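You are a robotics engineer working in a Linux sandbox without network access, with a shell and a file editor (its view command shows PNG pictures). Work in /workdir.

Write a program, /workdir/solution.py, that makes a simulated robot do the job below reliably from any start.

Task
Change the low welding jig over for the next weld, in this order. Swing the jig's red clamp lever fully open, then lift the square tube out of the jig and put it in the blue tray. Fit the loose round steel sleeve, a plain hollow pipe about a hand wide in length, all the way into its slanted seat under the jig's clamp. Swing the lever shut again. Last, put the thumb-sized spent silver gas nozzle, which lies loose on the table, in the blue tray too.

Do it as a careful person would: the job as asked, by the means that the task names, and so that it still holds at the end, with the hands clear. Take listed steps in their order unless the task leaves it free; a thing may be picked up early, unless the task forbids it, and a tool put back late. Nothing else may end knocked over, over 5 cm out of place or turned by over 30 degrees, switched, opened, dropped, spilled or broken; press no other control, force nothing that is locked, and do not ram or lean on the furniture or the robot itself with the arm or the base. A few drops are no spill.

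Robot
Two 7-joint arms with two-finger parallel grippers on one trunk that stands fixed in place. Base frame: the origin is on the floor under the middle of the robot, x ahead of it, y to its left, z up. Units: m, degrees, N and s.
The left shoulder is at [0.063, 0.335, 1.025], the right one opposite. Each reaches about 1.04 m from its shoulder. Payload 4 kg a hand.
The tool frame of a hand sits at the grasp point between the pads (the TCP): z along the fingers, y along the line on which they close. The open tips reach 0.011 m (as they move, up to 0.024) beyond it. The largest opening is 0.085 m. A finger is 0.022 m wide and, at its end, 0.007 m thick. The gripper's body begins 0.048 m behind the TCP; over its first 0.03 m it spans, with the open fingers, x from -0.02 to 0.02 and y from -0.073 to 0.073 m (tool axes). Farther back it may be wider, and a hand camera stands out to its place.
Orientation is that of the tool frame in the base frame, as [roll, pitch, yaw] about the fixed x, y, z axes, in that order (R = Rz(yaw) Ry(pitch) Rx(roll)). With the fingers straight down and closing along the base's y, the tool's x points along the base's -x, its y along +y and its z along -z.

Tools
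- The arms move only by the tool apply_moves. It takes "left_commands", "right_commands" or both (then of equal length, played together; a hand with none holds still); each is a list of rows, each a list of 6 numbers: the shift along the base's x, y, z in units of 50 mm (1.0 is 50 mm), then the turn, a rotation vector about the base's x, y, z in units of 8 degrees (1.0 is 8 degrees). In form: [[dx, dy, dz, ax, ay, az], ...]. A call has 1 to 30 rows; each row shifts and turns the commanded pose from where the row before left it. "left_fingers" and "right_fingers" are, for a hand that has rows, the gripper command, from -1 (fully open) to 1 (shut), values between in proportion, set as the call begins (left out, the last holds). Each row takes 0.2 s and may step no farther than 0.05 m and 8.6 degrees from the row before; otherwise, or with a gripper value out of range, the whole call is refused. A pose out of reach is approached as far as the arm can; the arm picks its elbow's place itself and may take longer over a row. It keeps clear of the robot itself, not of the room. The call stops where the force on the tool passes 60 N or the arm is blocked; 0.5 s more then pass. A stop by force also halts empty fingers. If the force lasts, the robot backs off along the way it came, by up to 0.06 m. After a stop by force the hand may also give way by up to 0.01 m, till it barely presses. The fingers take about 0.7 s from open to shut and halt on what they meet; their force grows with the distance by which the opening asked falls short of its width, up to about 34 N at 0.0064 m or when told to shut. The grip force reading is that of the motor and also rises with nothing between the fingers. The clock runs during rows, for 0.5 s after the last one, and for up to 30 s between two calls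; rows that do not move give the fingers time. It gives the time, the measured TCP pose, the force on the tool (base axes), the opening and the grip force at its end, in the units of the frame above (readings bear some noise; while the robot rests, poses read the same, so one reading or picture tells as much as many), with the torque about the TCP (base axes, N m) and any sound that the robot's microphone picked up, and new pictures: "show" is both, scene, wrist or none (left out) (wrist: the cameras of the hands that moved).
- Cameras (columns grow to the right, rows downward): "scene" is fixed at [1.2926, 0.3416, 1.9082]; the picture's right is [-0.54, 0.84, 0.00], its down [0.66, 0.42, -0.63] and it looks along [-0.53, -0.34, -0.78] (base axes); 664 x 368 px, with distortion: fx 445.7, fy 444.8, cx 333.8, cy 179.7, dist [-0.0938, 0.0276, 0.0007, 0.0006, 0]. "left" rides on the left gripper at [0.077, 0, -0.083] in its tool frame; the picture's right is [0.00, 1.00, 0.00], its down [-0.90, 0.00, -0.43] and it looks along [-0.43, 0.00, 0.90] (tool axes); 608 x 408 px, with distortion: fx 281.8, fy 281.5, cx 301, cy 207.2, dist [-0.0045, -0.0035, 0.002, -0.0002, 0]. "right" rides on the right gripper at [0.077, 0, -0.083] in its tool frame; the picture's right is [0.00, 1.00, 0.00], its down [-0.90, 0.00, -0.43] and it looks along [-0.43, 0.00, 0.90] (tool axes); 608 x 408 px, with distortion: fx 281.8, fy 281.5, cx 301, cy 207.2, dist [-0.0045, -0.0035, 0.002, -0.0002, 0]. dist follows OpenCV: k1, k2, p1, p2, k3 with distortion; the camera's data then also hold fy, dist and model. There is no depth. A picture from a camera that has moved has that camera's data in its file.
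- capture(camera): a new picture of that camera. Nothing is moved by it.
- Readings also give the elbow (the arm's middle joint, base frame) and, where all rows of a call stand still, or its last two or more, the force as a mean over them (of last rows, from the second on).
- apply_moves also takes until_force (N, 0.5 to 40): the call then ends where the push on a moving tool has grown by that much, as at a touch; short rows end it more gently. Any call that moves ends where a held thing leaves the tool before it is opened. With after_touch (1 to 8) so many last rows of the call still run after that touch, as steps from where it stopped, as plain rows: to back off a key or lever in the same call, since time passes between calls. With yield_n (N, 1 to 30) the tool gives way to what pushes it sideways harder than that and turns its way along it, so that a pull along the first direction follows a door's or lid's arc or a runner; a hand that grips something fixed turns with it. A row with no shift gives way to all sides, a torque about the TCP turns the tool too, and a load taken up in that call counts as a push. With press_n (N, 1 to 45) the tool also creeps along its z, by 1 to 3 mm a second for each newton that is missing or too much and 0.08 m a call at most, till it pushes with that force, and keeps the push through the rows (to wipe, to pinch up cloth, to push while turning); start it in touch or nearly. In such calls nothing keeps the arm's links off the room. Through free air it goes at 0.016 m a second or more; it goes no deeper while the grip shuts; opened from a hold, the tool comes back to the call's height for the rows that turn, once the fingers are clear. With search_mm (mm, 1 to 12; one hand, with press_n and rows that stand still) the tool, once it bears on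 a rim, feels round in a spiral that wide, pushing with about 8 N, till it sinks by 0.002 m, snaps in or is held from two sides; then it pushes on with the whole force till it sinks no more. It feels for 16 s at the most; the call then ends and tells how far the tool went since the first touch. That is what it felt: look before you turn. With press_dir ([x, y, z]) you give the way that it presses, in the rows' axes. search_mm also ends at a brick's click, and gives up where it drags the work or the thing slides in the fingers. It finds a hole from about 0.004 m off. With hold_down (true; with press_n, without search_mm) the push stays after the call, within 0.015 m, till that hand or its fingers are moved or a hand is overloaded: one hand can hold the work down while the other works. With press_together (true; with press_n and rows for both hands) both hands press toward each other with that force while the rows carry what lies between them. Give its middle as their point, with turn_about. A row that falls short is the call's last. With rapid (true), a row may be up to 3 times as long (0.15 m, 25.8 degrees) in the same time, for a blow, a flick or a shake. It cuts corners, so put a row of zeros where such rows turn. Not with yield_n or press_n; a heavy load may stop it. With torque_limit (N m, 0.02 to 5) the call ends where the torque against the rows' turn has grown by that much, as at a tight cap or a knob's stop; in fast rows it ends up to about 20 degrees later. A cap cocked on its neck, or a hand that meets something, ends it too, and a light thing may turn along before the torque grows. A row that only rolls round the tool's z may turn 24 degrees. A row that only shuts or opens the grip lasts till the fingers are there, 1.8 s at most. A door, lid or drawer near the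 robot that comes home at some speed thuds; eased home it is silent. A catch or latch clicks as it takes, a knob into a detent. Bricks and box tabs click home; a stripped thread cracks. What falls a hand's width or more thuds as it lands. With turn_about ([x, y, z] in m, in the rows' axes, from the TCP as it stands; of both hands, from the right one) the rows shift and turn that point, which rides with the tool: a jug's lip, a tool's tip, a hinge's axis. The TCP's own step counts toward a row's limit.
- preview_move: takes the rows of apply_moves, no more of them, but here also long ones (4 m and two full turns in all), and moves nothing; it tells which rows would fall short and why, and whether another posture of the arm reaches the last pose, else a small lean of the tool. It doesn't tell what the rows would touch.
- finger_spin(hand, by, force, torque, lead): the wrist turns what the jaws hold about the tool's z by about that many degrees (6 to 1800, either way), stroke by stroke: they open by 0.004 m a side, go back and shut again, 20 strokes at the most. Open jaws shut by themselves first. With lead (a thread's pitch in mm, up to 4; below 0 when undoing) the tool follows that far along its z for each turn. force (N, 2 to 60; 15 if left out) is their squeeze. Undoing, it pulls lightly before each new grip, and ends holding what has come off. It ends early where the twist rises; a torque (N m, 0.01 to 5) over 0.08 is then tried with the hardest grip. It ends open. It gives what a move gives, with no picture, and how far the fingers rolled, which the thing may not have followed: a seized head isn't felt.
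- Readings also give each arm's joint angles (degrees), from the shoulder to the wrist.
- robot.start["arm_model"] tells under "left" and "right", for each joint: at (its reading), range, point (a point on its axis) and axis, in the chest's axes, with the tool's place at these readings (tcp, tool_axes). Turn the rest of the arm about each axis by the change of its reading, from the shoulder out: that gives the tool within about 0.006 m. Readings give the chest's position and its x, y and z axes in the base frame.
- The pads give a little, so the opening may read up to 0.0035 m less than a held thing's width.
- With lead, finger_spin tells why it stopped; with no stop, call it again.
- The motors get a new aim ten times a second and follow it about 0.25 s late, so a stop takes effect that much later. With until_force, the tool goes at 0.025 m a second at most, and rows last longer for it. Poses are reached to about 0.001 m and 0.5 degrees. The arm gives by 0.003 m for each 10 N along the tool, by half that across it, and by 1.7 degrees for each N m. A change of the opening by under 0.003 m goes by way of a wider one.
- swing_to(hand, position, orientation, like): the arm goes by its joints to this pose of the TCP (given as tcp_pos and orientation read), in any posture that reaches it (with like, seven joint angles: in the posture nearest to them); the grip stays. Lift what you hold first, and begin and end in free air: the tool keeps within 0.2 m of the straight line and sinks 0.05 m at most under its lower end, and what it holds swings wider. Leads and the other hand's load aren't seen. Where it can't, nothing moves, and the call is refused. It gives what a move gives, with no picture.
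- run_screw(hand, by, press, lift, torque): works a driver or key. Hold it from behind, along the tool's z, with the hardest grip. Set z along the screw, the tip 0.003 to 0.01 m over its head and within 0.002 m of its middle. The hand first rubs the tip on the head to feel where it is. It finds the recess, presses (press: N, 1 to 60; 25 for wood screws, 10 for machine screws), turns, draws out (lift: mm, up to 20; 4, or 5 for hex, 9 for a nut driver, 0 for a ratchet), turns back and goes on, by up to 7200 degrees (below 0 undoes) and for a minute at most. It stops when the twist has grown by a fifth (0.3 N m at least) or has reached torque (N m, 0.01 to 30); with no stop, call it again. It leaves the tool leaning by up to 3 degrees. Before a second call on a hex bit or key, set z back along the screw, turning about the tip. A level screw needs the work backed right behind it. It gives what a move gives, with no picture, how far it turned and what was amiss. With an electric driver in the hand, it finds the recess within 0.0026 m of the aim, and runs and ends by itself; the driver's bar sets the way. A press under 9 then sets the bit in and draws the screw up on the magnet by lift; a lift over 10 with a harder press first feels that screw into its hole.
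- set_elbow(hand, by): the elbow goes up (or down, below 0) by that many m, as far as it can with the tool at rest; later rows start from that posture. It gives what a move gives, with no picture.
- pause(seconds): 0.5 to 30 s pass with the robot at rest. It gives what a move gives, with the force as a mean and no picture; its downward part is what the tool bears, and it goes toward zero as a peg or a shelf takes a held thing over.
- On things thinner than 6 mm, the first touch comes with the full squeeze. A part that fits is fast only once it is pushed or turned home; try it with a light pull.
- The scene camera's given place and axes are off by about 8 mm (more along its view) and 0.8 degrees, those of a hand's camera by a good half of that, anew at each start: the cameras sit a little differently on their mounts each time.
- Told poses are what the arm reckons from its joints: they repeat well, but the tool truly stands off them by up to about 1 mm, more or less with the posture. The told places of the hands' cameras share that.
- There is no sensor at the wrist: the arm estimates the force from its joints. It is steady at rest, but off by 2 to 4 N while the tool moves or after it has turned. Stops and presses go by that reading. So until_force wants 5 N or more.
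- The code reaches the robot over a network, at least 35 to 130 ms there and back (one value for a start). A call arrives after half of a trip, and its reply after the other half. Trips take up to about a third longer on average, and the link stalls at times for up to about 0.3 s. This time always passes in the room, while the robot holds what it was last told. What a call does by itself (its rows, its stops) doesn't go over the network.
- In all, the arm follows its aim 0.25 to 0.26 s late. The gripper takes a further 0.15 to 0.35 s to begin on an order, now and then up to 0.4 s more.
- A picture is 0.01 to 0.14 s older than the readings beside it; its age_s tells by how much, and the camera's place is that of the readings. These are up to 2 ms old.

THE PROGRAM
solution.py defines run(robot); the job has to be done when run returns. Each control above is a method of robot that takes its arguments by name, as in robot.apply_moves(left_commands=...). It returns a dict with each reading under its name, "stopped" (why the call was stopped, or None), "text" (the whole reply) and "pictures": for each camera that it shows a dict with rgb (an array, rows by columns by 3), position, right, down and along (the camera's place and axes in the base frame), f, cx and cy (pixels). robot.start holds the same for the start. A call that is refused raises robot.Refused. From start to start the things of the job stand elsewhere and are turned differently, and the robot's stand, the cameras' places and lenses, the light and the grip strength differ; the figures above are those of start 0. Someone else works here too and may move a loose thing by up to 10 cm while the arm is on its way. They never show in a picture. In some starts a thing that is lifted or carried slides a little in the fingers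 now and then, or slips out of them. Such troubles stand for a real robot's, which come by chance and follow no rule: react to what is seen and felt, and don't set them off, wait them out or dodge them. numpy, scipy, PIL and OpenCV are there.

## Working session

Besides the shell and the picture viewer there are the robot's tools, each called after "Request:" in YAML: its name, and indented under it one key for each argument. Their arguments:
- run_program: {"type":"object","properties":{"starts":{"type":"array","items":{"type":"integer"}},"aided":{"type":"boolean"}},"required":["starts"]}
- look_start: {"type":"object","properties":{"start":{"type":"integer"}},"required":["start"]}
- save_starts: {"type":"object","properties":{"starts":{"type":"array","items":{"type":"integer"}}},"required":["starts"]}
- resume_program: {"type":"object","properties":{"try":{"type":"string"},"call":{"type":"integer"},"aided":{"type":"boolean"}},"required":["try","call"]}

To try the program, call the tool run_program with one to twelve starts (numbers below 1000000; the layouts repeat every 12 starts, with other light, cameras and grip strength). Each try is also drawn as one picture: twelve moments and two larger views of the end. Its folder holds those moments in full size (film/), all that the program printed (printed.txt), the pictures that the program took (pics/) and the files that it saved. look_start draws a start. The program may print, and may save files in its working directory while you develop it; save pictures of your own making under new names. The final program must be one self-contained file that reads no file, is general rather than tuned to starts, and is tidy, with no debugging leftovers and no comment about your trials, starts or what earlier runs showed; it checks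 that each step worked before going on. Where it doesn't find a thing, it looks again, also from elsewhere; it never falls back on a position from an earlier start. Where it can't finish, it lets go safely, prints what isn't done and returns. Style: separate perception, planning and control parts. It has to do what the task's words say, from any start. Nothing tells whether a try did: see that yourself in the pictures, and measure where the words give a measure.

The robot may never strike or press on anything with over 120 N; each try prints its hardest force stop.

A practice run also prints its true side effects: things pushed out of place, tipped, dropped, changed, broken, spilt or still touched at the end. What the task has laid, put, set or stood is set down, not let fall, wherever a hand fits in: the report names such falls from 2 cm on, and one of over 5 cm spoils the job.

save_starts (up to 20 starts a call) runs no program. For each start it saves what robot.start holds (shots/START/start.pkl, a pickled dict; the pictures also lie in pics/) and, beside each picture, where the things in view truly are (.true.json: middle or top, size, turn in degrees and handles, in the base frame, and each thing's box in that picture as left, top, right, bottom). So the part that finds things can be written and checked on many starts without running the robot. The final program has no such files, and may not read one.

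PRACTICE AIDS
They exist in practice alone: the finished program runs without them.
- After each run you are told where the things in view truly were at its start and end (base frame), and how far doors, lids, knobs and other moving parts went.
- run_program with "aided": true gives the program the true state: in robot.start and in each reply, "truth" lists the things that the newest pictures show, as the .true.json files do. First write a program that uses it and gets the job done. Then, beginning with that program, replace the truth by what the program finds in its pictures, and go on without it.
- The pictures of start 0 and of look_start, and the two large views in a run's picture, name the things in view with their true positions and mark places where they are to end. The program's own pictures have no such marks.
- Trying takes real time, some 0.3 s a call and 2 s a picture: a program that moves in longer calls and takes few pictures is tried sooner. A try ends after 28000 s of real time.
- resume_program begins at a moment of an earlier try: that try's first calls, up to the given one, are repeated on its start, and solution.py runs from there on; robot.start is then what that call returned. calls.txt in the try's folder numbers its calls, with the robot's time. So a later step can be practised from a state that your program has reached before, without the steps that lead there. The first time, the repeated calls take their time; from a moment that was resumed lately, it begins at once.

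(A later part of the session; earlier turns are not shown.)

View /workdir/viz/m.png

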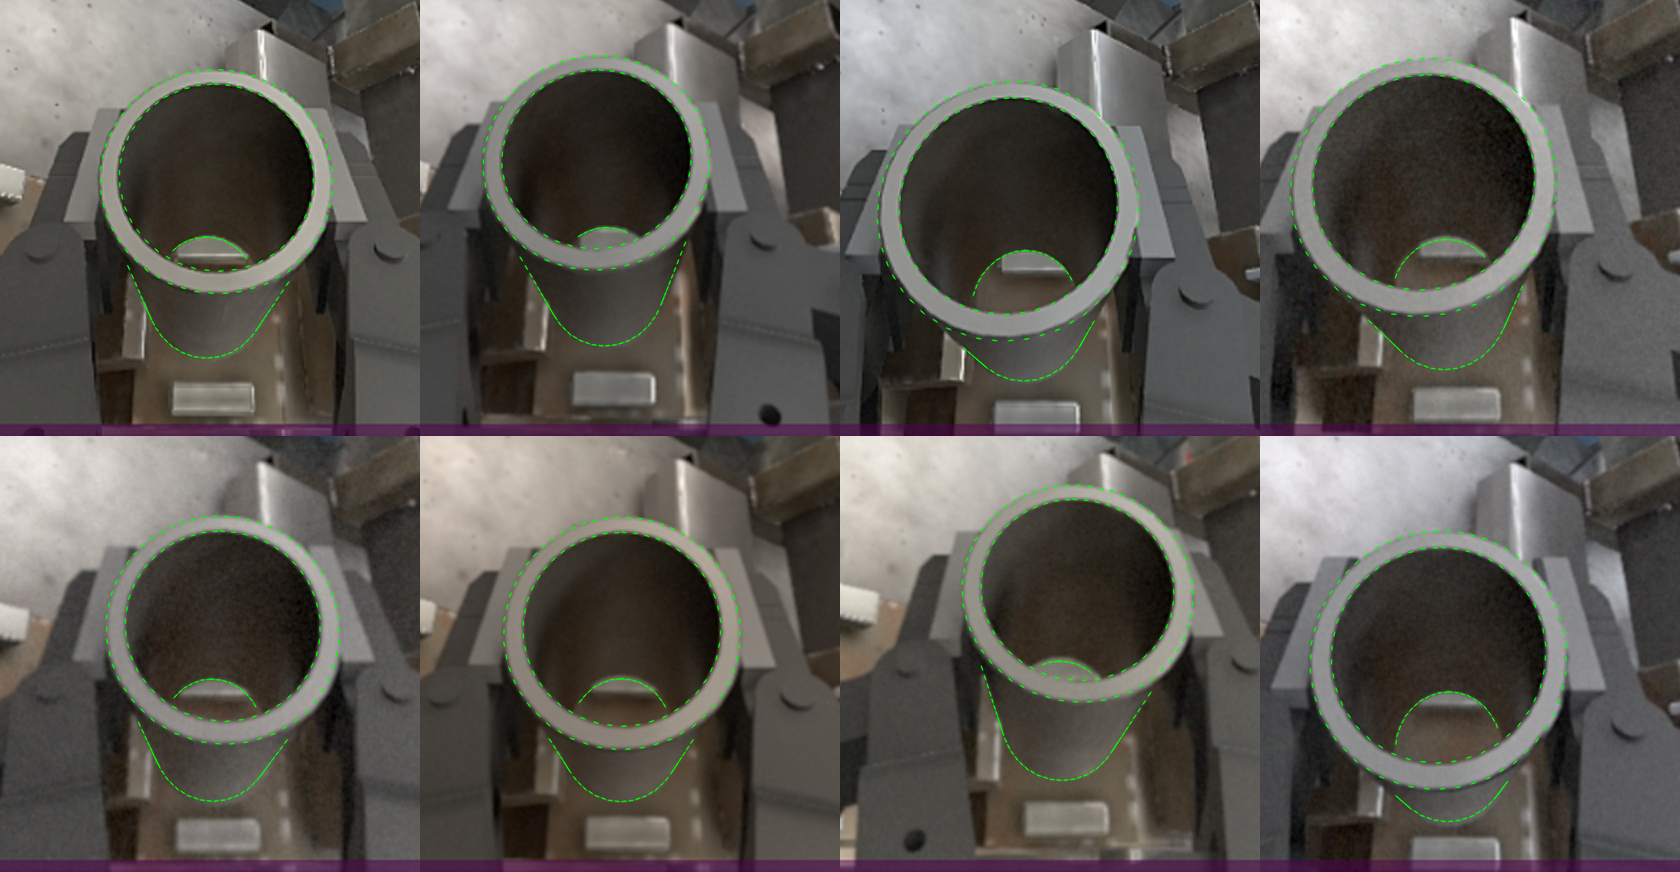

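```bash
cd /workdir && ls && wc -l src/*.py && cat src/a_geometry.py src/b_shapes.py
```

```text
cal.pkl
dev.py
fake.py
fitmodel.py
he002.npy
he003.npy
kin.py
m2.py
m3.py
model.pkl
mont.py
mounts.pkl
n.txt
pdev.py
pics
runs
shots
shots.pkl
shots.py
sim.py
solution.py
src
start0
t1.py
t2.py
t3.py
t4.py
t5.py
t6.py
t7.py
viz
x1.py
x2.py
x3.py
x_lib.py
  102 src/a_geometry.py
  174 src/b_shapes.py
  505 src/c_perception.py
  350 src/d_planning.py
  126 src/e_control.py
  232 src/f_job.py
 1489 total
"""Change the welding jig over: lever open, tube out, sleeve in, lever shut, nozzle away.

The parts, in order: geometry, shapes, perception, planning, control, the job.
Lengths are in metres, poses are 4 x 4 matrices in the robot's base frame.
"""
from copy import copy
from dataclasses import dataclass
from functools import cached_property
from itertools import combinations, product

import cv2
import numpy as np
from scipy import ndimage
from scipy.optimize import least_squares
from scipy.spatial import ConvexHull
from scipy.spatial.transform import Rotation


class Trouble(Exception):
    """A step did not go as it should."""


# ======================================================================================
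# Geometry
# ======================================================================================

X, Y, Z = np.eye(3)


def norm(v):
    return np.linalg.norm(v, axis=-1)


def unit(v):
    return np.asarray(v, float) / np.maximum(norm(v), 1e-12)[..., None]


def pose(place=(0, 0, 0), axes=np.eye(3)):
    T = np.eye(4)
    T[:3, :3], T[:3, 3] = axes, place
    return T


def turn(axis, degrees):
    """A pure rotation about an axis through the origin."""
    return pose(axes=Rotation.from_rotvec(unit(axis) * np.radians(degrees)).as_matrix())


def frame(place, z, x):
    """The pose with this z axis whose x axis is as near to x as can be."""
    z = unit(z)
    x = unit(x - z * (z @ x))
    return pose(place, np.column_stack([x, np.cross(z, x), z]))


def inverse(T):
    return np.linalg.inv(T)


def moved(T, shift):
    """The pose shifted along the base's axes."""
    T = T.copy()
    T[..., :3, 3] += shift
    return T


def backed(T, distance):
    """The pose drawn back along its own z axis."""
    return moved(T, -distance * T[..., :3, 2])


def apply(T, points):
    return np.asarray(points) @ np.swapaxes(T[..., :3, :3], -1, -2) + (
        T[:3, 3] if T.ndim == 2 else T[..., None, :3, 3])


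def difference(A, B):
    """The shift and the rotation vector (base axes) that lead from pose A to pose B."""
    spin = B[..., :3, :3] @ np.swapaxes(A[..., :3, :3], -1, -2)
    return B[..., :3, 3] - A[..., :3, 3], Rotation.from_matrix(spin).as_rotvec()


def stepped(T, shift, spin):
    T = moved(T, shift)
    T[..., :3, :3] = Rotation.from_rotvec(spin).as_matrix() @ T[..., :3, :3]
    return T


def angle_between(a, b):
    return np.degrees(np.arccos(np.clip(unit(a) @ unit(b), -1, 1)))


def roll_pitch_yaw(T):
    """In degrees; holds also where the pitch is a right angle."""
    yaw = np.degrees(np.arctan2(T[1, 0], T[0, 0]))
    rest = turn(Z, -yaw) @ T
    roll, pitch = np.degrees([np.arctan2(-rest[1, 2], rest[1, 1]), np.arctan2(-rest[2, 0], rest[0, 0])])
    return [float(roll), float(pitch), float(yaw)]


def heading(degrees):
    return np.array([np.cos(np.radians(degrees)), np.sin(np.radians(degrees)), 0.0])


# ======================================================================================
# Shapes: sizes of the things and of the robot. Where things stand comes from pictures.
# ======================================================================================

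# The jig's frame has its origin on the table under the lever's pivot, z up, y along
# the tube and x along the pivot.
SEAT_SLANT = 40.7
SEAT = pose((0, 0.0345, 0.0797)) @ turn(X, -SEAT_SLANT)    # foot of the seated sleeve, z its axis
LEVER_PIVOT = np.array([0, 0, 0.192])
LEVER_SWING = 55.0
HANDLE_SPAN, HANDLE_RADIUS = (0.024, 0.093), 0.0105         # the red part, from the pivot

# Loose things have their origin in their middle and z along their length.
TUBE_LENGTH, TUBE_SIDE = 0.257, 0.040
TUBE_IN_JIG = frame((0, 0.1825, 0.112), Y, X)
TUBE_BALANCE = 0.008                                       # from the middle to the square end
SLEEVE_LENGTH, SLEEVE_RADIUS, SLEEVE_BORE = 0.100, 0.0185, 0.0155
NOZZLE_LENGTH, NOZZLE_RADIUS = 0.056, 0.011

# The tray's frame has its origin on the table under its middle and x along its length.
TRAY_SIZE, TRAY_FLOOR = np.array([0.32, 0.24, 0.03]), 0.004

# The hand camera in the tool's frame: x right, y down, z along the view.
CAMERA = frame((0.0774, 0, -0.0834), (-0.4305, 0, 0.9026), Y)


def prism(x0, x1, outline):
    """Corners of a solid with this (y, z) outline that runs from x0 to x1; sizes in mm."""
    return np.array([(x, y, z) for x in (x0, x1) for y, z in outline]) / 1000


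def slab(x0, x1, y0, y1, z0, z1):
    return prism(x0, x1, [(y0, z0), (y1, z0), (y1, z1), (y0, z1)])


JIG_SOLIDS = [
    slab(-41, 41, -36.8, 327.2, 0, 27),                                              # base
    prism(-34, 34, [(-22.8, 27), (51.7, 27), (51.7, 62.7), (9.9, 98.7), (-22.8, 98.7)]),  # seat
    prism(-16, 16, [(48.2, 27), (76.5, 27), (76.5, 91), (68.4, 91), (48.2, 67)]),    # ledge
    slab(-29.5, 29.5, -25.1, -0.8, 98.7, 163.8),                                     # clamp post
    slab(-33.7, 33.7, 98.1, 143.5, 27, 92),                                          # tube rests
    slab(-33.7, 33.7, 232.8, 300, 27, 92),
    slab(-15.8, 15.8, 312.5, 322.1, 27, 120.2),                                      # end stop
] + [solid for s in (-1, 1) for solid in (
    prism(21.1 * s, 29.8 * s, [(42.6, 70.5), (21.7, 88.5), (27.7, 95.5), (48.6, 77.5)]),  # cheeks
    slab(21.8 * s, 31.6 * s, 121.9, 143.2, 92, 99.1),                                # tube guides
    slab(21.8 * s, 31.6 * s, 234.9, 297, 92, 106.9),
    prism(10.4 * s, 12.5 * s, [(-24.8, 163.8), (14.4, 163.8), (8.9, 200.8), (-14.4, 200.8)]),  # clamp
)]


@dataclass
class Block:
    """An obstacle: a box with these half sizes, rounded off by a radius."""
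    at: np.ndarray
    half: tuple
    radius: float = 0.0


def block(at, x0, x1, y0, y1, z0, z1):
    low, high = np.array([x0, y0, z0]), np.array([x1, y1, z1])
    return Block(at @ pose((low + high) / 2), (high - low) / 2)


def rod(a, b, radius):
    a, b = np.asarray(a, float), np.asarray(b, float)
    return Block(frame((a + b) / 2, b - a, np.array([0.53, 0.71, 0.13])), (0, 0, norm(b - a) / 2), radius)


def lever_pose(jig, angle):
    """The lever's frame: origin in the pivot, z along the handle."""
    return jig @ pose(LEVER_PIVOT) @ turn(X, angle)


def jig_blocks(jig):
    return [
        block(jig, -0.041, 0.041, -0.036, 0.328, 0, 0.028),
        block(jig, -0.034, 0.034, -0.022, 0.053, 0, 0.064),
        block(jig @ SEAT, -0.034, 0.034, -0.032, 0.024, -0.03, 0.009),
        block(jig, -0.016, 0.016, 0.049, 0.078, 0, 0.091),
        block(jig, -0.034, 0.034, -0.025, 0.004, 0, 0.166),
        block(jig, -0.016, 0.016, -0.025, 0.016, 0.16, 0.201),
        block(jig, -0.034, 0.034, 0.098, 0.145, 0, 0.1),
        block(jig, -0.034, 0.034, 0.233, 0.301, 0, 0.107),
        block(jig, -0.016, 0.016, 0.313, 0.323, 0, 0.121),
    ]


def clamp_arm_block(jig, lever_angle):
    """The arm with the pad, which swings up as the lever opens."""
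    arm = jig @ pose((0, 0.008, 0.173)) @ turn(X, 94 * lever_angle / LEVER_SWING)
    return block(arm, -0.009, 0.009, 0, 0.066, -0.026, 0.012)


def handle_block(jig, lever_angle):
    ends = apply(lever_pose(jig, lever_angle), [(0, 0, 0.02), (0, 0, 0.085)])
    return rod(*ends, HANDLE_RADIUS + 0.001)


def bench_blocks(jig):
    """The table and what stands on it round the jig."""
    return [
        block(jig, -0.56, 0.9, -0.42, 0.95, -0.06, 0),                 # table tops
        block(jig, -0.24, 0.40, -0.20, -0.175, 0, 0.68),               # spatter screen
        block(jig, -0.228, -0.188, -0.185, -0.14, 0, 0.14),            # its post and foot
        block(jig, -0.228, -0.188, -0.26, -0.028, 0, 0.035),
        block(jig, -0.19, 0.2, -0.135, -0.05, 0, 0.042),               # box section
        block(jig, -0.21, 0.35, 0.35, 0.65, 0, 0.042),                 # finished brackets
        block(jig, 0.08, 0.5, 0.15, 0.26, 0, 0.035),                   # torch
        block(jig, -0.26, 0.9, -1.2, -0.26, 0, 0.3),                   # the next bench
    ]


def tray_blocks(tray):
    x, y, z = TRAY_SIZE[0] / 2, TRAY_SIZE[1] / 2, TRAY_SIZE[2]
    return [block(tray, -x, x, -y, y, 0, TRAY_FLOOR),
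            block(tray, -x, x, y - 0.005, y, 0, z), block(tray, -x, x, -y, 0.005 - y, 0, z),
            block(tray, x - 0.005, x, -y, y, 0, z), block(tray, -x, 0.005 - x, -y, y, 0, z)]


def trunk_blocks():
    return [block(np.eye(4), -0.1, 0.185, -0.5, 0.5, 0.6, 0.745), rod((-0.05, 0, 0.7), (-0.05, 0, 1.8), 0.04),
            block(np.eye(4), -1.0, -0.35, -2, 2, 0, 2.5)]


@dataclass(frozen=True)
class Shape:
    """A loose thing, as far as gripping it and keeping clear of it go."""
    name: str
    length: float
    width: float
    radius: float      # of the balls that enclose it
    square: bool = False

    def block(self, at):
        rounding = 0 if self.square else 0.4 * self.width
        return Block(at, np.array([self.width, self.width, self.length]) / 2 - rounding, rounding)

    def balls(self):
        end = self.length / 2 - self.width / 4
        along = np.linspace(-end, end, int(self.length / self.width * 1.5) + 1)
        return np.array([(0, 0, z, self.radius) for z in along])


TUBE = Shape("square tube", TUBE_LENGTH, TUBE_SIDE, 0.029, square=True)
SLEEVE = Shape("sleeve", SLEEVE_LENGTH, 2 * SLEEVE_RADIUS, 0.022)
NOZZLE = Shape("gas nozzle", NOZZLE_LENGTH, 2 * NOZZLE_RADIUS, 0.013)

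FULL_OPENING = 0.085
OPEN_PAD_EDGES = np.array([[(11, 43.1, -24), (11, 43.1, 2)], [(11, 50, -25), (11, 50, -13)],
                           [(11, 44, -27), (11, 49, -27)], [(-11, 43, -24), (-11, 43, 2)]]) / 1000


def finger_reach(opening):
    """How far the finger tips stand beyond the TCP."""
    return np.sqrt(0.057 ** 2 - (opening / 2 - 0.005) ** 2) - 0.032


def finger_balls(opening):
    """Balls (x, y, z, radius) in the tool's frame that enclose the fingers."""
    y, tip = opening / 2, finger_reach(opening)
    one = [(x, y + 0.0035, tip - z, 0.0045) for x in (-0.0075, 0.0075) for z in (0.0035, 0.016)]
    one += [(0, y + 0.008, tip - 0.029, 0.012), (0, y + 0.016, tip - 0.047, 0.015)]
    return np.array(one + [(x, -y, z, r) for x, y, z, r in one])


HAND_BALLS = np.array(
    [(0, y, -0.066, 0.021) for y in (-0.054, -0.027, 0, 0.027, 0.054)]
    + [(0, 0, z, 0.043) for z in (-0.112, -0.15, -0.19, -0.23, -0.27)]
    + [(-0.042, 0, z, 0.02) for z in (-0.093, -0.11)]
    + [(0.082, 0, -0.095, 0.024), (0.056, 0, -0.115, 0.016)]
    + [(0.06, y, -0.15, 0.026) for y in (-0.028, 0, 0.028)])
```

```bash
cd /workdir && cat src/c_perception.py
```

```text
# ======================================================================================
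# Perception: outlines of known shapes are sought in the pictures and fitted to their edges.
# ======================================================================================

def ring(radius, z, count=32):
    angles = np.linspace(0, 2 * np.pi, count, endpoint=False)
    return np.column_stack([radius * np.cos(angles), radius * np.sin(angles), np.full(count, z)])


def rounded_rectangle(half_x, half_y, radius, z):
    points = ring(radius, z, 16) @ turn(Z, 11.25)[:3, :3].T
    return points + np.sign(points) * [half_x - radius, half_y - radius, 0]


def along_loop(loop, spacing):
    """Evenly spaced points on a closed line, and the line's direction at each."""
    steps = np.roll(loop, -1, 0) - loop
    ends = np.cumsum(norm(steps))
    way = np.arange(spacing / 2, ends[-1], spacing)
    k = np.searchsorted(ends, way)
    directions = unit(steps[k])
    return loop[k] + steps[k] - (ends[k] - way)[:, None] * directions, directions


class Body:
    """The outline of a convex body that has these corners."""

    def __init__(self, corners, spacing):
        self.corners, self.spacing = np.concatenate(corners), spacing

    def outline(self, eye):
        """Points on the edges that an eye at this place sees, and the edges' directions."""
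        seen = (self.corners - eye) @ frame(eye, -eye, np.array([0.53, 0.71, 0.13]))[:3, :3]
        flat = seen[:, :2] / np.maximum(seen[:, 2:], 0.005)
        loop = cv2.convexHull(np.float32(flat * 1000), returnPoints=False)[:, 0]
        return along_loop(self.corners[loop], self.spacing)


class SleeveOutline:
    """The sleeve's outline: the rims of the end that faces the eye, what shows behind them, or both."""

    def __init__(self, spacing, rims=True, rest=True):
        self.spacing, self.rims, self.rest = spacing, rims, rest
        self.outer, self.inner = (along_loop(ring(r, 0), spacing) for r in (SLEEVE_RADIUS, SLEEVE_BORE))

    def outline(self, eye):
        near = np.copysign(SLEEVE_LENGTH / 2, eye[2])
        facing = (abs(eye[2]) - SLEEVE_LENGTH / 2) / norm(eye)
        (outer, outer_way), (inner, inner_way) = self.outer, self.inner
        in_front = outer @ eye > SLEEVE_RADIUS ** 2

        def off_axis(points):
            """How far from the axis the lines of sight to the points pass the near end."""
            return norm((points + (eye - points) * (near - points[:, 2:]) / (eye[2] - points[:, 2:]))[:, :2])

        parts = []
        if self.rims:
            shown = in_front | (facing > 0.15)
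            parts.append((outer[shown] + near * Z, outer_way[shown]))
            if facing > 0.15:
                parts.append((inner + near * Z, inner_way))
        if self.rest:
            aside = np.degrees(np.arccos(min(1, SLEEVE_RADIUS / max(norm(eye[:2]), 1e-6))))
            count = int(SLEEVE_LENGTH * norm(eye[:2]) / norm(eye) / self.spacing) + 1
            sides = np.array([SLEEVE_RADIUS * heading(np.degrees(np.arctan2(eye[1], eye[0])) + side) + z * Z
                              for side in (-aside, aside) for z in np.linspace(-0.9, 0.9, count) * near])
            points = np.r_[sides, outer[in_front] - near * Z]
            ways = np.r_[np.tile(Z, (len(sides), 1)), outer_way[in_front]]
            shown = off_axis(points) > SLEEVE_RADIUS + 0.0012 if facing > 0.15 else slice(None)
            parts.append((points[shown], ways[shown]))
            if facing > 0.15:
                shown = off_axis(inner - near * Z) < SLEEVE_BORE - 0.0012
                parts.append((inner[shown] - near * Z, inner_way[shown]))
        return [np.concatenate(part) for part in zip(*parts)]


class Lines:
    """Straight edges, given by their ends, that convex bodies may hide."""

    def __init__(self, ends, spacing, covers=()):
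        self.faces = [ConvexHull(corners).equations for corners in covers]
        points, directions = [], []
        for a, b in ends:
            count = int(norm(b - a) / spacing)
            points.append(a + (np.arange(count)[:, None] + 0.5) / max(count, 1) * (b - a))
            directions.append(np.tile(unit(b - a), (count, 1)))
        self.points, self.directions = np.concatenate(points), np.concatenate(directions)

    def outline(self, eye):
        seen = np.ones(len(self.points), bool)
        for faces in self.faces:
            out = self.points @ faces[:, :3].T + faces[:, 3] + 0.0002
            rate = (eye - self.points) @ faces[:, :3].T
            crossing = -out / np.where(np.abs(rate) < 1e-12, 1e-12, rate)
            seen &= np.where(rate < 0, crossing, 0).max(1).clip(0) >= np.where(rate >= 0, crossing, 1).min(1)
        return self.points[seen], self.directions[seen]


def prism_edges(solids):
    for solid in solids:
        one, other = np.split(solid, 2)
        yield from zip(np.r_[one, other, one], np.r_[np.roll(one, 1, 0), np.roll(other, 1, 0), other])


TRAY_OUTLINE = Body([rounded_rectangle(*TRAY_SIZE[:2] / 2, 0.012, z) for z in (0, TRAY_SIZE[2])], 0.012)
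OUTLINES = {
    TUBE: Body([rounded_rectangle(TUBE_SIDE / 2, TUBE_SIDE / 2, 0.003, z) for z in (-0.112, TUBE_LENGTH / 2)], 0.007),
    SLEEVE: SleeveOutline(0.005),
    NOZZLE: Body([ring(r, z, 16) for r, z in ((0.0105, -0.028), (0.0105, 0.008), (0.008, 0.028))], 0.0035),
}
JIG_OUTLINE = Lines(prism_edges(JIG_SOLIDS), 0.008, JIG_SOLIDS)
LOADED_JIG_OUTLINE = Lines(prism_edges(JIG_SOLIDS), 0.008, JIG_SOLIDS + [apply(TUBE_IN_JIG, OUTLINES[TUBE].corners)])
PADS_OUTLINE = Lines(np.r_[OPEN_PAD_EDGES, OPEN_PAD_EDGES * [1, -1, 1]], 0.0012)


def finger_hulls(opening):
    """Corners (tool frame) of convex bodies round the parts of the gripper that its camera sees."""
    y, tip = opening / 2, finger_reach(opening)
    pad = list(product((-0.012, 0.012), (y, y + 0.01), (tip, tip - 0.04)))
    links = list(product((-0.018, 0.018), (y + 0.001, y + 0.034), (tip - 0.036,)))
    links += list(product((-0.018, 0.02), (0.02, 0.085), (-0.052,)))
    return [np.array(part) * [1, side, 1] for part in (pad, links) for side in (-1, 1)]


DIRECTIONS = 12


class View:
    """A picture without its lens distortion. mounts holds what is known of each camera's misplacement."""

    def __init__(self, picture, camera, mounts, opening=None):
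        self.camera, self.mounts = camera, mounts
        self.told = frame(picture["position"], picture["along"], np.array(picture["right"]))
        self.focal = np.array([picture["f"], picture.get("fy", picture["f"])])
        self.centre = np.array([picture["cx"], picture["cy"]])
        lens = np.array([[self.focal[0], 0, self.centre[0]], [0, self.focal[1], self.centre[1]], [0, 0, 1]])
        rgb = cv2.undistort(np.asarray(picture["rgb"], np.uint8), lens, np.array(picture.get("dist", [0] * 5), float))
        self.rgb = np.float32(rgb) / 255
        self.image = np.sqrt(self.rgb + 0.01)
        self.usable = self.inside = np.pad(np.ones(np.subtract(rgb.shape[:2], 12), bool), 6)
        if opening is not None:
            for hull in finger_hulls(opening):
                in_camera = apply(inverse(CAMERA @ self.mount), hull)
                self.usable = self.usable & ~self._covered(in_camera, 4)

    @property
    def mount(self):
        return self.mounts.get(self.camera, np.eye(4))

    @property
    def at(self):
        return self.told @ self.mount

    def pixels(self, points):
        """Where points given in the camera's frame show."""
        return points[..., :2] / np.maximum(points[..., 2:], 0.003) * self.focal + self.centre

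    def project(self, points):
        return self.pixels(apply(inverse(self.at), points))

    def rays(self, pixels):
        return unit(np.column_stack([(pixels - self.centre) / self.focal, np.ones(len(pixels))])) @ self.at[:3, :3].T

    def index(self, pixels):
        """Rows and columns of the pixels; those outside the picture fall on its unusable border."""
        height, width = self.usable.shape
        return np.clip(pixels[..., 1] + 0.5, 0, height - 1).astype(int), np.clip(pixels[..., 0] + 0.5, 0, width - 1).astype(int)

    def shows(self, points):
        return self.usable[self.index(self.project(points))]

    def _covered(self, points, margin):
        hull = cv2.convexHull(np.clip(self.pixels(points), -5000, 5000).astype(np.int32))
        mask = cv2.fillConvexPoly(np.zeros(self.usable.shape, np.uint8), hull, 1)
        return cv2.dilate(mask, np.ones((2 * margin + 1,) * 2, np.uint8)) > 0

    def without(self, corners):
        """This view, less what a convex body with these corners covers."""
        view = copy(self)
        view.usable = self.usable & ~self._covered(apply(inverse(self.at), corners), 3)
        return view

    def of_hand(self):
        """This view with the fingers in it, and with the tool's frame in place of the base's."""
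        view = copy(self)
        view.told, view.usable = CAMERA, self.inside
        return view

    def tinted(self, colour):
        """This view with no edges but those round a colour."""
        view = copy(self)
        view.__dict__.pop("edges", None)
        view.image = np.dstack([0.3 * colour(self.rgb)] * 3).astype(np.float32)
        return view

    @cached_property
    def edges(self):
        """For each direction, how clearly an edge runs that way near each pixel (0 to 1)."""
        smooth = cv2.GaussianBlur(self.image, (0, 0), 0.7)
        gx, gy = (cv2.Sobel(smooth, -1, *order, scale=1 / 8) for order in ((1, 0), (0, 1)))
        xx, xy, yy = (cv2.GaussianBlur((a * b).mean(2), (0, 0), 1.0) for a, b in ((gx, gx), (gx, gy), (gy, gy)))
        around = cv2.GaussianBlur(xx + yy, (0, 0), 3.0)
        maps = []
        for angle in np.arange(DIRECTIONS) * np.pi / DIRECTIONS:
            along = xx * np.cos(angle) ** 2 + 2 * xy * np.cos(angle) * np.sin(angle) + yy * np.sin(angle) ** 2
            clear = np.maximum(xx + yy - 5 * along, 0)
            maps.append(np.minimum(clear / (0.6 * (xx + yy) + 0.6 * around + EDGE_FLOOR ** 2), 1).astype(np.float32))
        return np.array(maps)

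    def trace(self, model, seen_at):
        """The model's outline at a pose in the camera's frame: points, pixels, directions in the picture."""
        points, directions = model.outline(inverse(seen_at)[:3, 3])
        pixels = self.pixels(apply(seen_at, points))
        return points, pixels, unit(self.pixels(apply(seen_at, points + 0.001 * directions)) - pixels)

    def match(self, model, seen_at, reach):
        """Points of the outline, the edges found within reach (pixels) of them, and the outline's normals."""
        points, pixels, tangents = self.trace(model, seen_at)
        usable = self.usable[self.index(pixels)]
        points, pixels, tangents = points[usable], pixels[usable], tangents[usable]
        normals = tangents @ [[0, 1], [-1, 0]]
        if not len(points):
            return points, pixels, normals
        across, along = np.arange(-reach - 3, reach + 3.1, 0.5), np.arange(-3, 3.1)
        grid = pixels[:, None, None] + across[:, None, None] * normals[:, None, None] + along[:, None] * tangents[:, None, None]
        values = cv2.remap(self.image, np.float32(grid).reshape(len(points), -1, 2), None, cv2.INTER_LINEAR,
                           borderMode=cv2.BORDER_REPLICATE).reshape(*grid.shape[:3], 3).mean(2)
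        slope = (ndimage.gaussian_filter1d(values, 1.0, axis=1, order=1) ** 2).sum(2)
        slope = np.sqrt(ndimage.gaussian_filter1d(slope, 2.0, axis=1))
        peak = (slope * np.exp(-0.5 * (across / reach) ** 2))[:, 6:-6].argmax(1) + 6
        before, top, after = (slope[np.arange(len(points)), peak + k] for k in (-1, 0, 1))
        offset = across[peak] + 0.5 * np.clip(0.5 * (before - after) / (before - 2 * top + after - 1e-9), -0.5, 0.5)
        found = (top >= before) & (top >= after) & (top > 0.008)
        return points[found], (pixels + offset[:, None] * normals)[found], normals[found]


EDGE_FLOOR = 0.007


def support(views, model, at, shifts=np.zeros((1, 3))):
    """How well the pictures bear out the model at this pose, for each shift of it (0 to 1)."""
    total, seen, whole = np.zeros(len(shifts)), np.zeros(len(shifts)), 1
    for view in views:
        seen_at = inverse(view.at) @ at
        points, _, tangents = view.trace(model, seen_at)
        way = np.round(np.arctan2(tangents[:, 1], tangents[:, 0]) * DIRECTIONS / np.pi).astype(int) % DIRECTIONS
        rows, columns = view.index(view.pixels(apply(seen_at, points) + (shifts @ view.at[:3, :3])[:, None]))
        usable = view.usable[rows, columns]
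        total += (view.edges[way, rows, columns] * usable).sum(1)
        seen += usable.sum(1)
        whole = max(whole, len(points))
    return total / np.maximum(seen + 0.2 * whole, 0.8 * whole)


def cube_grid(across, up, step):
    """Shifts that go this far to all sides and this far up and down."""
    flat, high = (np.arange(-round(half / step), round(half / step) + 1) * step for half in (across, up))
    return np.array(list(product(flat, flat, high)))


def search(views, model, anchors, shifts, count, apart=0.015):
    """The best-supported poses among the anchors, each moved by each shift; no two at one place."""
    found = []
    for anchor in anchors:
        scores = support(views, model, anchor, shifts)
        found.append((scores.max(), moved(anchor, shifts[scores.argmax()])))
    best = []
    for _, at in sorted(found, key=lambda item: -item[0]):
        if len(best) < count and all(norm(at[:3, 3] - other[:3, 3]) > apart for other in best):
            best.append(at)
    return best


def fit(sights, spread, reaches):
    """The parameters that lay outlines on the pictures' edges.

    Each sight is a view, a model and a function of the parameters and the view that gives the model's
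    pose in the camera's frame. spread is how far from zero each parameter may well be.
    """
    x = np.zeros(len(spread))
    for reach in reaches:
        matches = [view.match(model, seen_at(x * spread, view), reach) for view, model, seen_at in sights]

        def misfit(x, matches=matches, soft=0.3 * reach):
            off = np.concatenate([((view.pixels(apply(seen_at(x * spread, view), points)) - edges) * normals).sum(1)
                                  for (view, _, seen_at), (points, edges, normals) in zip(sights, matches)])
            return np.r_[0.7 * x, np.sign(off) * soft * np.sqrt(np.log1p((off / soft) ** 2))]

        x = least_squares(misfit, x, max_nfev=8).x
    return x * spread


def refine(views, model, at, spread, reaches=(4, 3, 2, 2)):
    """The pose fitted to the pictures; spread is that of its shift and its turn, in the base's axes."""
    def seen_at(p, view):
        return inverse(view.at) @ stepped(at, p[:3], p[3:])

    change = fit([(view, model, seen_at) for view in views], np.array(spread), reaches)
    return stepped(at, change[:3], change[3:])


def ramp(value, low, high):
    return np.clip((value - low) / (high - low), 0, 1)


def redness(rgb):
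    r, g, b = np.moveaxis(rgb, -1, 0)
    return ramp((r - g) / (r + 0.06), 0.35, 0.5) * ramp((g - b) / (r + 0.06), 0.22, 0.12)


def blueness(rgb):
    r, _, b = np.moveaxis(rgb, -1, 0)
    return ramp((b - r) / (b + 0.06), 0.2, 0.42)


def patches(view, colour, least):
    """The pixels (column, row) of each patch of a colour, the largest first."""
    labels, count = ndimage.label((colour(view.rgb) > 0.5) & view.usable)
    sizes = np.bincount(labels.ravel(), minlength=count + 1)[1:]
    return [np.argwhere(labels == k + 1)[:, ::-1].astype(float) for k in np.argsort(-sizes)[:10] if sizes[k] >= least]


def on_plane(view, pixels, point, normal):
    rays, eye = view.rays(pixels), view.at[:3, 3]
    return eye + rays * ((point - eye) @ normal / (rays @ normal))[:, None]


# ---- the jig

def handle_places(views):
    """Places at which two views show a red patch of the size of the lever's handle."""
    sightings = [(view, view.rays(patch.mean(0)[None])[0], len(patch) / view.focal.prod())
                 for view in views for patch in patches(view, redness, 12)]
    area = 2 * HANDLE_RADIUS * (HANDLE_SPAN[1] - HANDLE_SPAN[0])
    places = []
    for pair in combinations(sightings, 2):
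        eyes, rays = np.array([s[0].at[:3, 3] for s in pair]), np.array([s[1] for s in pair])
        if not 8 < angle_between(*rays) < 165:
            continue
        ranges = np.linalg.lstsq(np.column_stack([rays[0], -rays[1]]), eyes[1] - eyes[0], rcond=None)[0]
        ends = eyes + ranges[:, None] * rays
        sizes = np.array([s[2] for s in pair]) * ranges ** 2 / area
        if ranges.min() > 0.1 and norm(ends[0] - ends[1]) < 0.04 and 0.2 < sizes.min() and sizes.max() < 2.5:
            place = np.average(ends, 0, weights=1 / ranges ** 2)
            if norm(place[:2]) < 1.3 and all(norm(place - other) > 0.015 for other in places):
                places.append(place)
    return places


def find_jig(views):
    """The pose of the loaded jig, as far as distant pictures tell it; or None."""
    near = [view for view in views if view.camera != "scene"]
    shifts = cube_grid(0.02, 0.025, 0.005)
    best, best_score = None, 0.16
    for place in handle_places(views):
        seeing = [view for view in near if any(
            norm(patch.mean(0) - view.project(place)) < 20 for patch in patches(view, redness, 12))]
        foot = place - LEVER_PIVOT - np.mean(HANDLE_SPAN) * Z
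        anchors = [pose(foot) @ turn(Z, yaw) for yaw in np.arange(-45, 46, 3)]
        for jig in search(seeing, LOADED_JIG_OUTLINE, anchors, shifts, 1):
            score = support(seeing, LOADED_JIG_OUTLINE, jig)[0]
            if score > best_score:
                best, best_score = jig, score
    return best


def rough_mount(view):
    """A hand camera's misplacement, as far as the open fingers in its picture tell it."""
    shifts = cube_grid(0.017, 0.022, 0.001)
    scores = support([view.of_hand()], PADS_OUTLINE, np.eye(4), -shifts @ CAMERA[:3, :3].T)
    return view.mount @ pose(shifts[np.argmax(scores * np.exp(-norm(shifts / 0.04) ** 2))])


def survey_jig(views, jig):
    """The loaded jig's pose and the hand cameras' misplacements, fitted together to near pictures.

    The open fingers show in them too, which ties each camera to its tool.
    """
    cameras = sorted({view.camera for view in views})
    anchors = [jig @ turn(Z, yaw) for yaw in np.arange(-3, 4)]
    jig = search(views, LOADED_JIG_OUTLINE, anchors, cube_grid(0.015, 0.021, 0.003), 1)[0]

    def mount(p, view):
        return stepped(view.mount, *p.reshape(-1, 2, 3)[1 + cameras.index(view.camera)])

    def jig_seen(p, view):
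        return inverse(view.told @ mount(p, view)) @ stepped(jig, p[:3], p[3:6])

    def pads_seen(p, view):
        return inverse(view.told @ mount(p, view))

    sights = [(view, LOADED_JIG_OUTLINE, jig_seen) for view in views]
    sights += [(view.of_hand(), PADS_OUTLINE, pads_seen) for view in views]
    spread = np.r_[0.01, 0.01, 0.01, 0, 0, 0.03, ([0.003] * 3 + [0.01] * 3) * len(cameras)]
    p = fit(sights, spread, (6, 6, 5, 4, 3, 3, 2, 2, 1.5))
    return stepped(jig, p[:3], p[3:6]), {view.camera: mount(p, view) for view in views}


def lever_angle(view, jig):
    """How far the lever stands open, in degrees; None if the picture doesn't show its handle."""
    for patch in patches(view, redness, 40):
        points = apply(inverse(lever_pose(jig, 0)), on_plane(view, patch, jig[:3, 3], jig[:3, 0]))
        middle = points.mean(0)
        if abs(norm(middle) - np.mean(HANDLE_SPAN)) < 0.015 and middle[2] > 0:
            return np.degrees(np.arctan2(-middle[1], middle[2]))
    return None


# ---- the tray

def find_tray(views, table):
    """The pose of the blue tray on a table of this height, or None."""
    places = [on_plane(view, patch, (table + 0.015) * Z, Z).mean(0) for view in views
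              for patch in patches(view, blueness, 800)[:2]]
    views = [view.tinted(blueness) for view in views]
    anchors = [pose(np.r_[place[:2], table]) @ turn(Z, yaw) for place in places if norm(place[:2]) < 1.2
               for yaw in range(0, 180, 3)]
    for tray in search(views, TRAY_OUTLINE, anchors, cube_grid(0.08, 0, 0.004), 3):
        tray = refine(views, TRAY_OUTLINE, tray, (0.01, 0.01, 0, 0, 0, 0.05), (8, 5, 3))
        if support(views, TRAY_OUTLINE, tray)[0] > 0.35:
            return tray
    return None


# ---- loose things

def resting_poses(shape, upright, step):
    """The ways in which a thing may rest at the origin, near enough to each other for a search."""
    if upright:
        return [pose(shape.length / 2 * Z)]
    whole = 360 if shape is NOZZLE else 180
    count = int(np.radians(whole) * shape.length / 2 / (1.6 * step))
    return [frame(shape.width / 2 * Z, heading(yaw), Z) for yaw in np.linspace(0, whole, count, endpoint=False)]


def find_resting(views, shape, upright, middle, half, count=6):
    """Likely poses, with their support and best first, of a thing on a level surface round a point."""
    step = 0.004 if shape is TUBE else 0.0025 if shape is SLEEVE else 0.002
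    cells = [middle + shift for shift in cube_grid(max(half), 0, 0.06) if (np.abs(shift[:2]) < np.add(half, 0.03)).all()]
    anchors = [moved(at, cell) for cell in cells if any(view.shows(cell) for view in views)
               for at in resting_poses(shape, upright, step)]
    found = [follow(views, shape, at) for at in search(views, OUTLINES[shape], anchors, cube_grid(0.03, 0, step), count)]
    return sorted(found, key=lambda item: -item[0])


def follow(views, shape, at):
    """The support and the fitted pose of a resting thing that is about here."""
    at = refine(views, OUTLINES[shape], at, (0.004, 0.004, 0.0005, 0, 0, 0.1 * (abs(at[2, 2]) < 0.9)), (3, 2, 2))
    return support(views, OUTLINES[shape], at)[0], at


def strip_contrast(plan, yaw):
    """For each place of a plan view (1 mm a pixel): how clearly a bright strip of the nozzle's size lies there."""
    size = int(np.hypot(*plan.shape))
    warp = cv2.getRotationMatrix2D(tuple(np.subtract(plan.shape[::-1], 1) / 2), yaw, 1)
    warp[:, 2] += np.subtract(size, plan.shape[::-1]) / 2
    turned = cv2.warpAffine(plan, warp, (size, size), borderMode=cv2.BORDER_REPLICATE)
    core, flank, end = (cv2.blur(turned, box) for box in ((15, 9), (15, 5), (5, 11)))

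    def at(image, along, across):
        return np.roll(image, (-across, -along), (0, 1))

    contrasts = [at(core, along, 0) - at(flank, along, across) for along in (-16, 0, 16) for across in (-11, 11)]
    contrasts += [np.abs(at(end, 21 * side, 0) - at(end, 32 * side, 0)) for side in (-1, 1) for _ in range(2)]
    score = 1 / np.mean(1 / (np.clip(contrasts, 0, 0.6) + 0.02), 0) - 0.02
    return cv2.warpAffine(score, warp, plan.shape[::-1], flags=cv2.INTER_LINEAR | cv2.WARP_INVERSE_MAP) / 0.6


def find_nozzle(views, middle, half, count=6):
    """Likely poses, with their support and best first, of the silver nozzle on a level surface round a point."""
    x, y = np.meshgrid(*(np.arange(-h - 0.04, h + 0.04, 0.001) for h in half))
    points = middle + np.dstack([x, y, np.full(x.shape, 1.5 * NOZZLE_RADIUS)])
    yaws = np.arange(0, 180, 6)
    total, seen = np.zeros((len(yaws), *x.shape), np.float32), np.zeros(x.shape)
    for view in views:
        pixels = view.project(points)
        plan = cv2.remap(np.log(view.rgb.min(2) + 0.03), np.float32(pixels), None, cv2.INTER_LINEAR)
        usable = ndimage.minimum_filter(view.usable[view.index(pixels)], 19)
        total += np.array([strip_contrast(plan, yaw) for yaw in yaws]) * usable
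        seen += usable
    scores = np.pad((total.max(0) / (seen + 0.2))[40:-40, 40:-40], 40)
    peaks = np.argwhere((scores == ndimage.maximum_filter(scores, 31)) & (scores > 0))
    found = [(scores[r, c], frame(points[r, c] - 0.5 * NOZZLE_RADIUS * Z, heading(yaws[total[:, r, c].argmax()]), Z))
             for r, c in peaks]
    return sorted(found, key=lambda item: -item[0])[:count]


def sleeve_in_hand(view, expected):
    """The pose, in the tool's frame, of the gripped sleeve, which may have slid or turned; or None."""
    views, top = [view.of_hand()], SLEEVE_LENGTH / 2 * Z
    rims, rest, whole = SleeveOutline(0.002, rest=False), SleeveOutline(0.002, rims=False), SleeveOutline(0.002)
    shifts = cube_grid(0.025, 0.025, 0.0006)
    at = search(views, rims, [expected], shifts[np.abs(shifts[:, 1]) < 0.0013], 1)[0]
    at = refine(views, rims, at, (0.002, 0.001, 0.002, 0, 0, 0), (4, 3, 2))
    if support(views, rims, at)[0] < 0.35:
        return None
    angles = np.arange(-20, 20.1, 0.4)
    tilted = [at @ pose(top) @ turn(at[1, :3], angle) @ pose(-top) for angle in angles]
    scores = np.array([support(views, rest, T)[0] for T in tilted])
    DBG.append(scores)
    at = tilted[np.argmax(scores * np.exp(-(angles / 25) ** 2))]
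    return refine(views, whole, at, (0.001, 0.001, 0.001, 0.01, 0.01, 0.01), (2, 2))
DBG=[]
```

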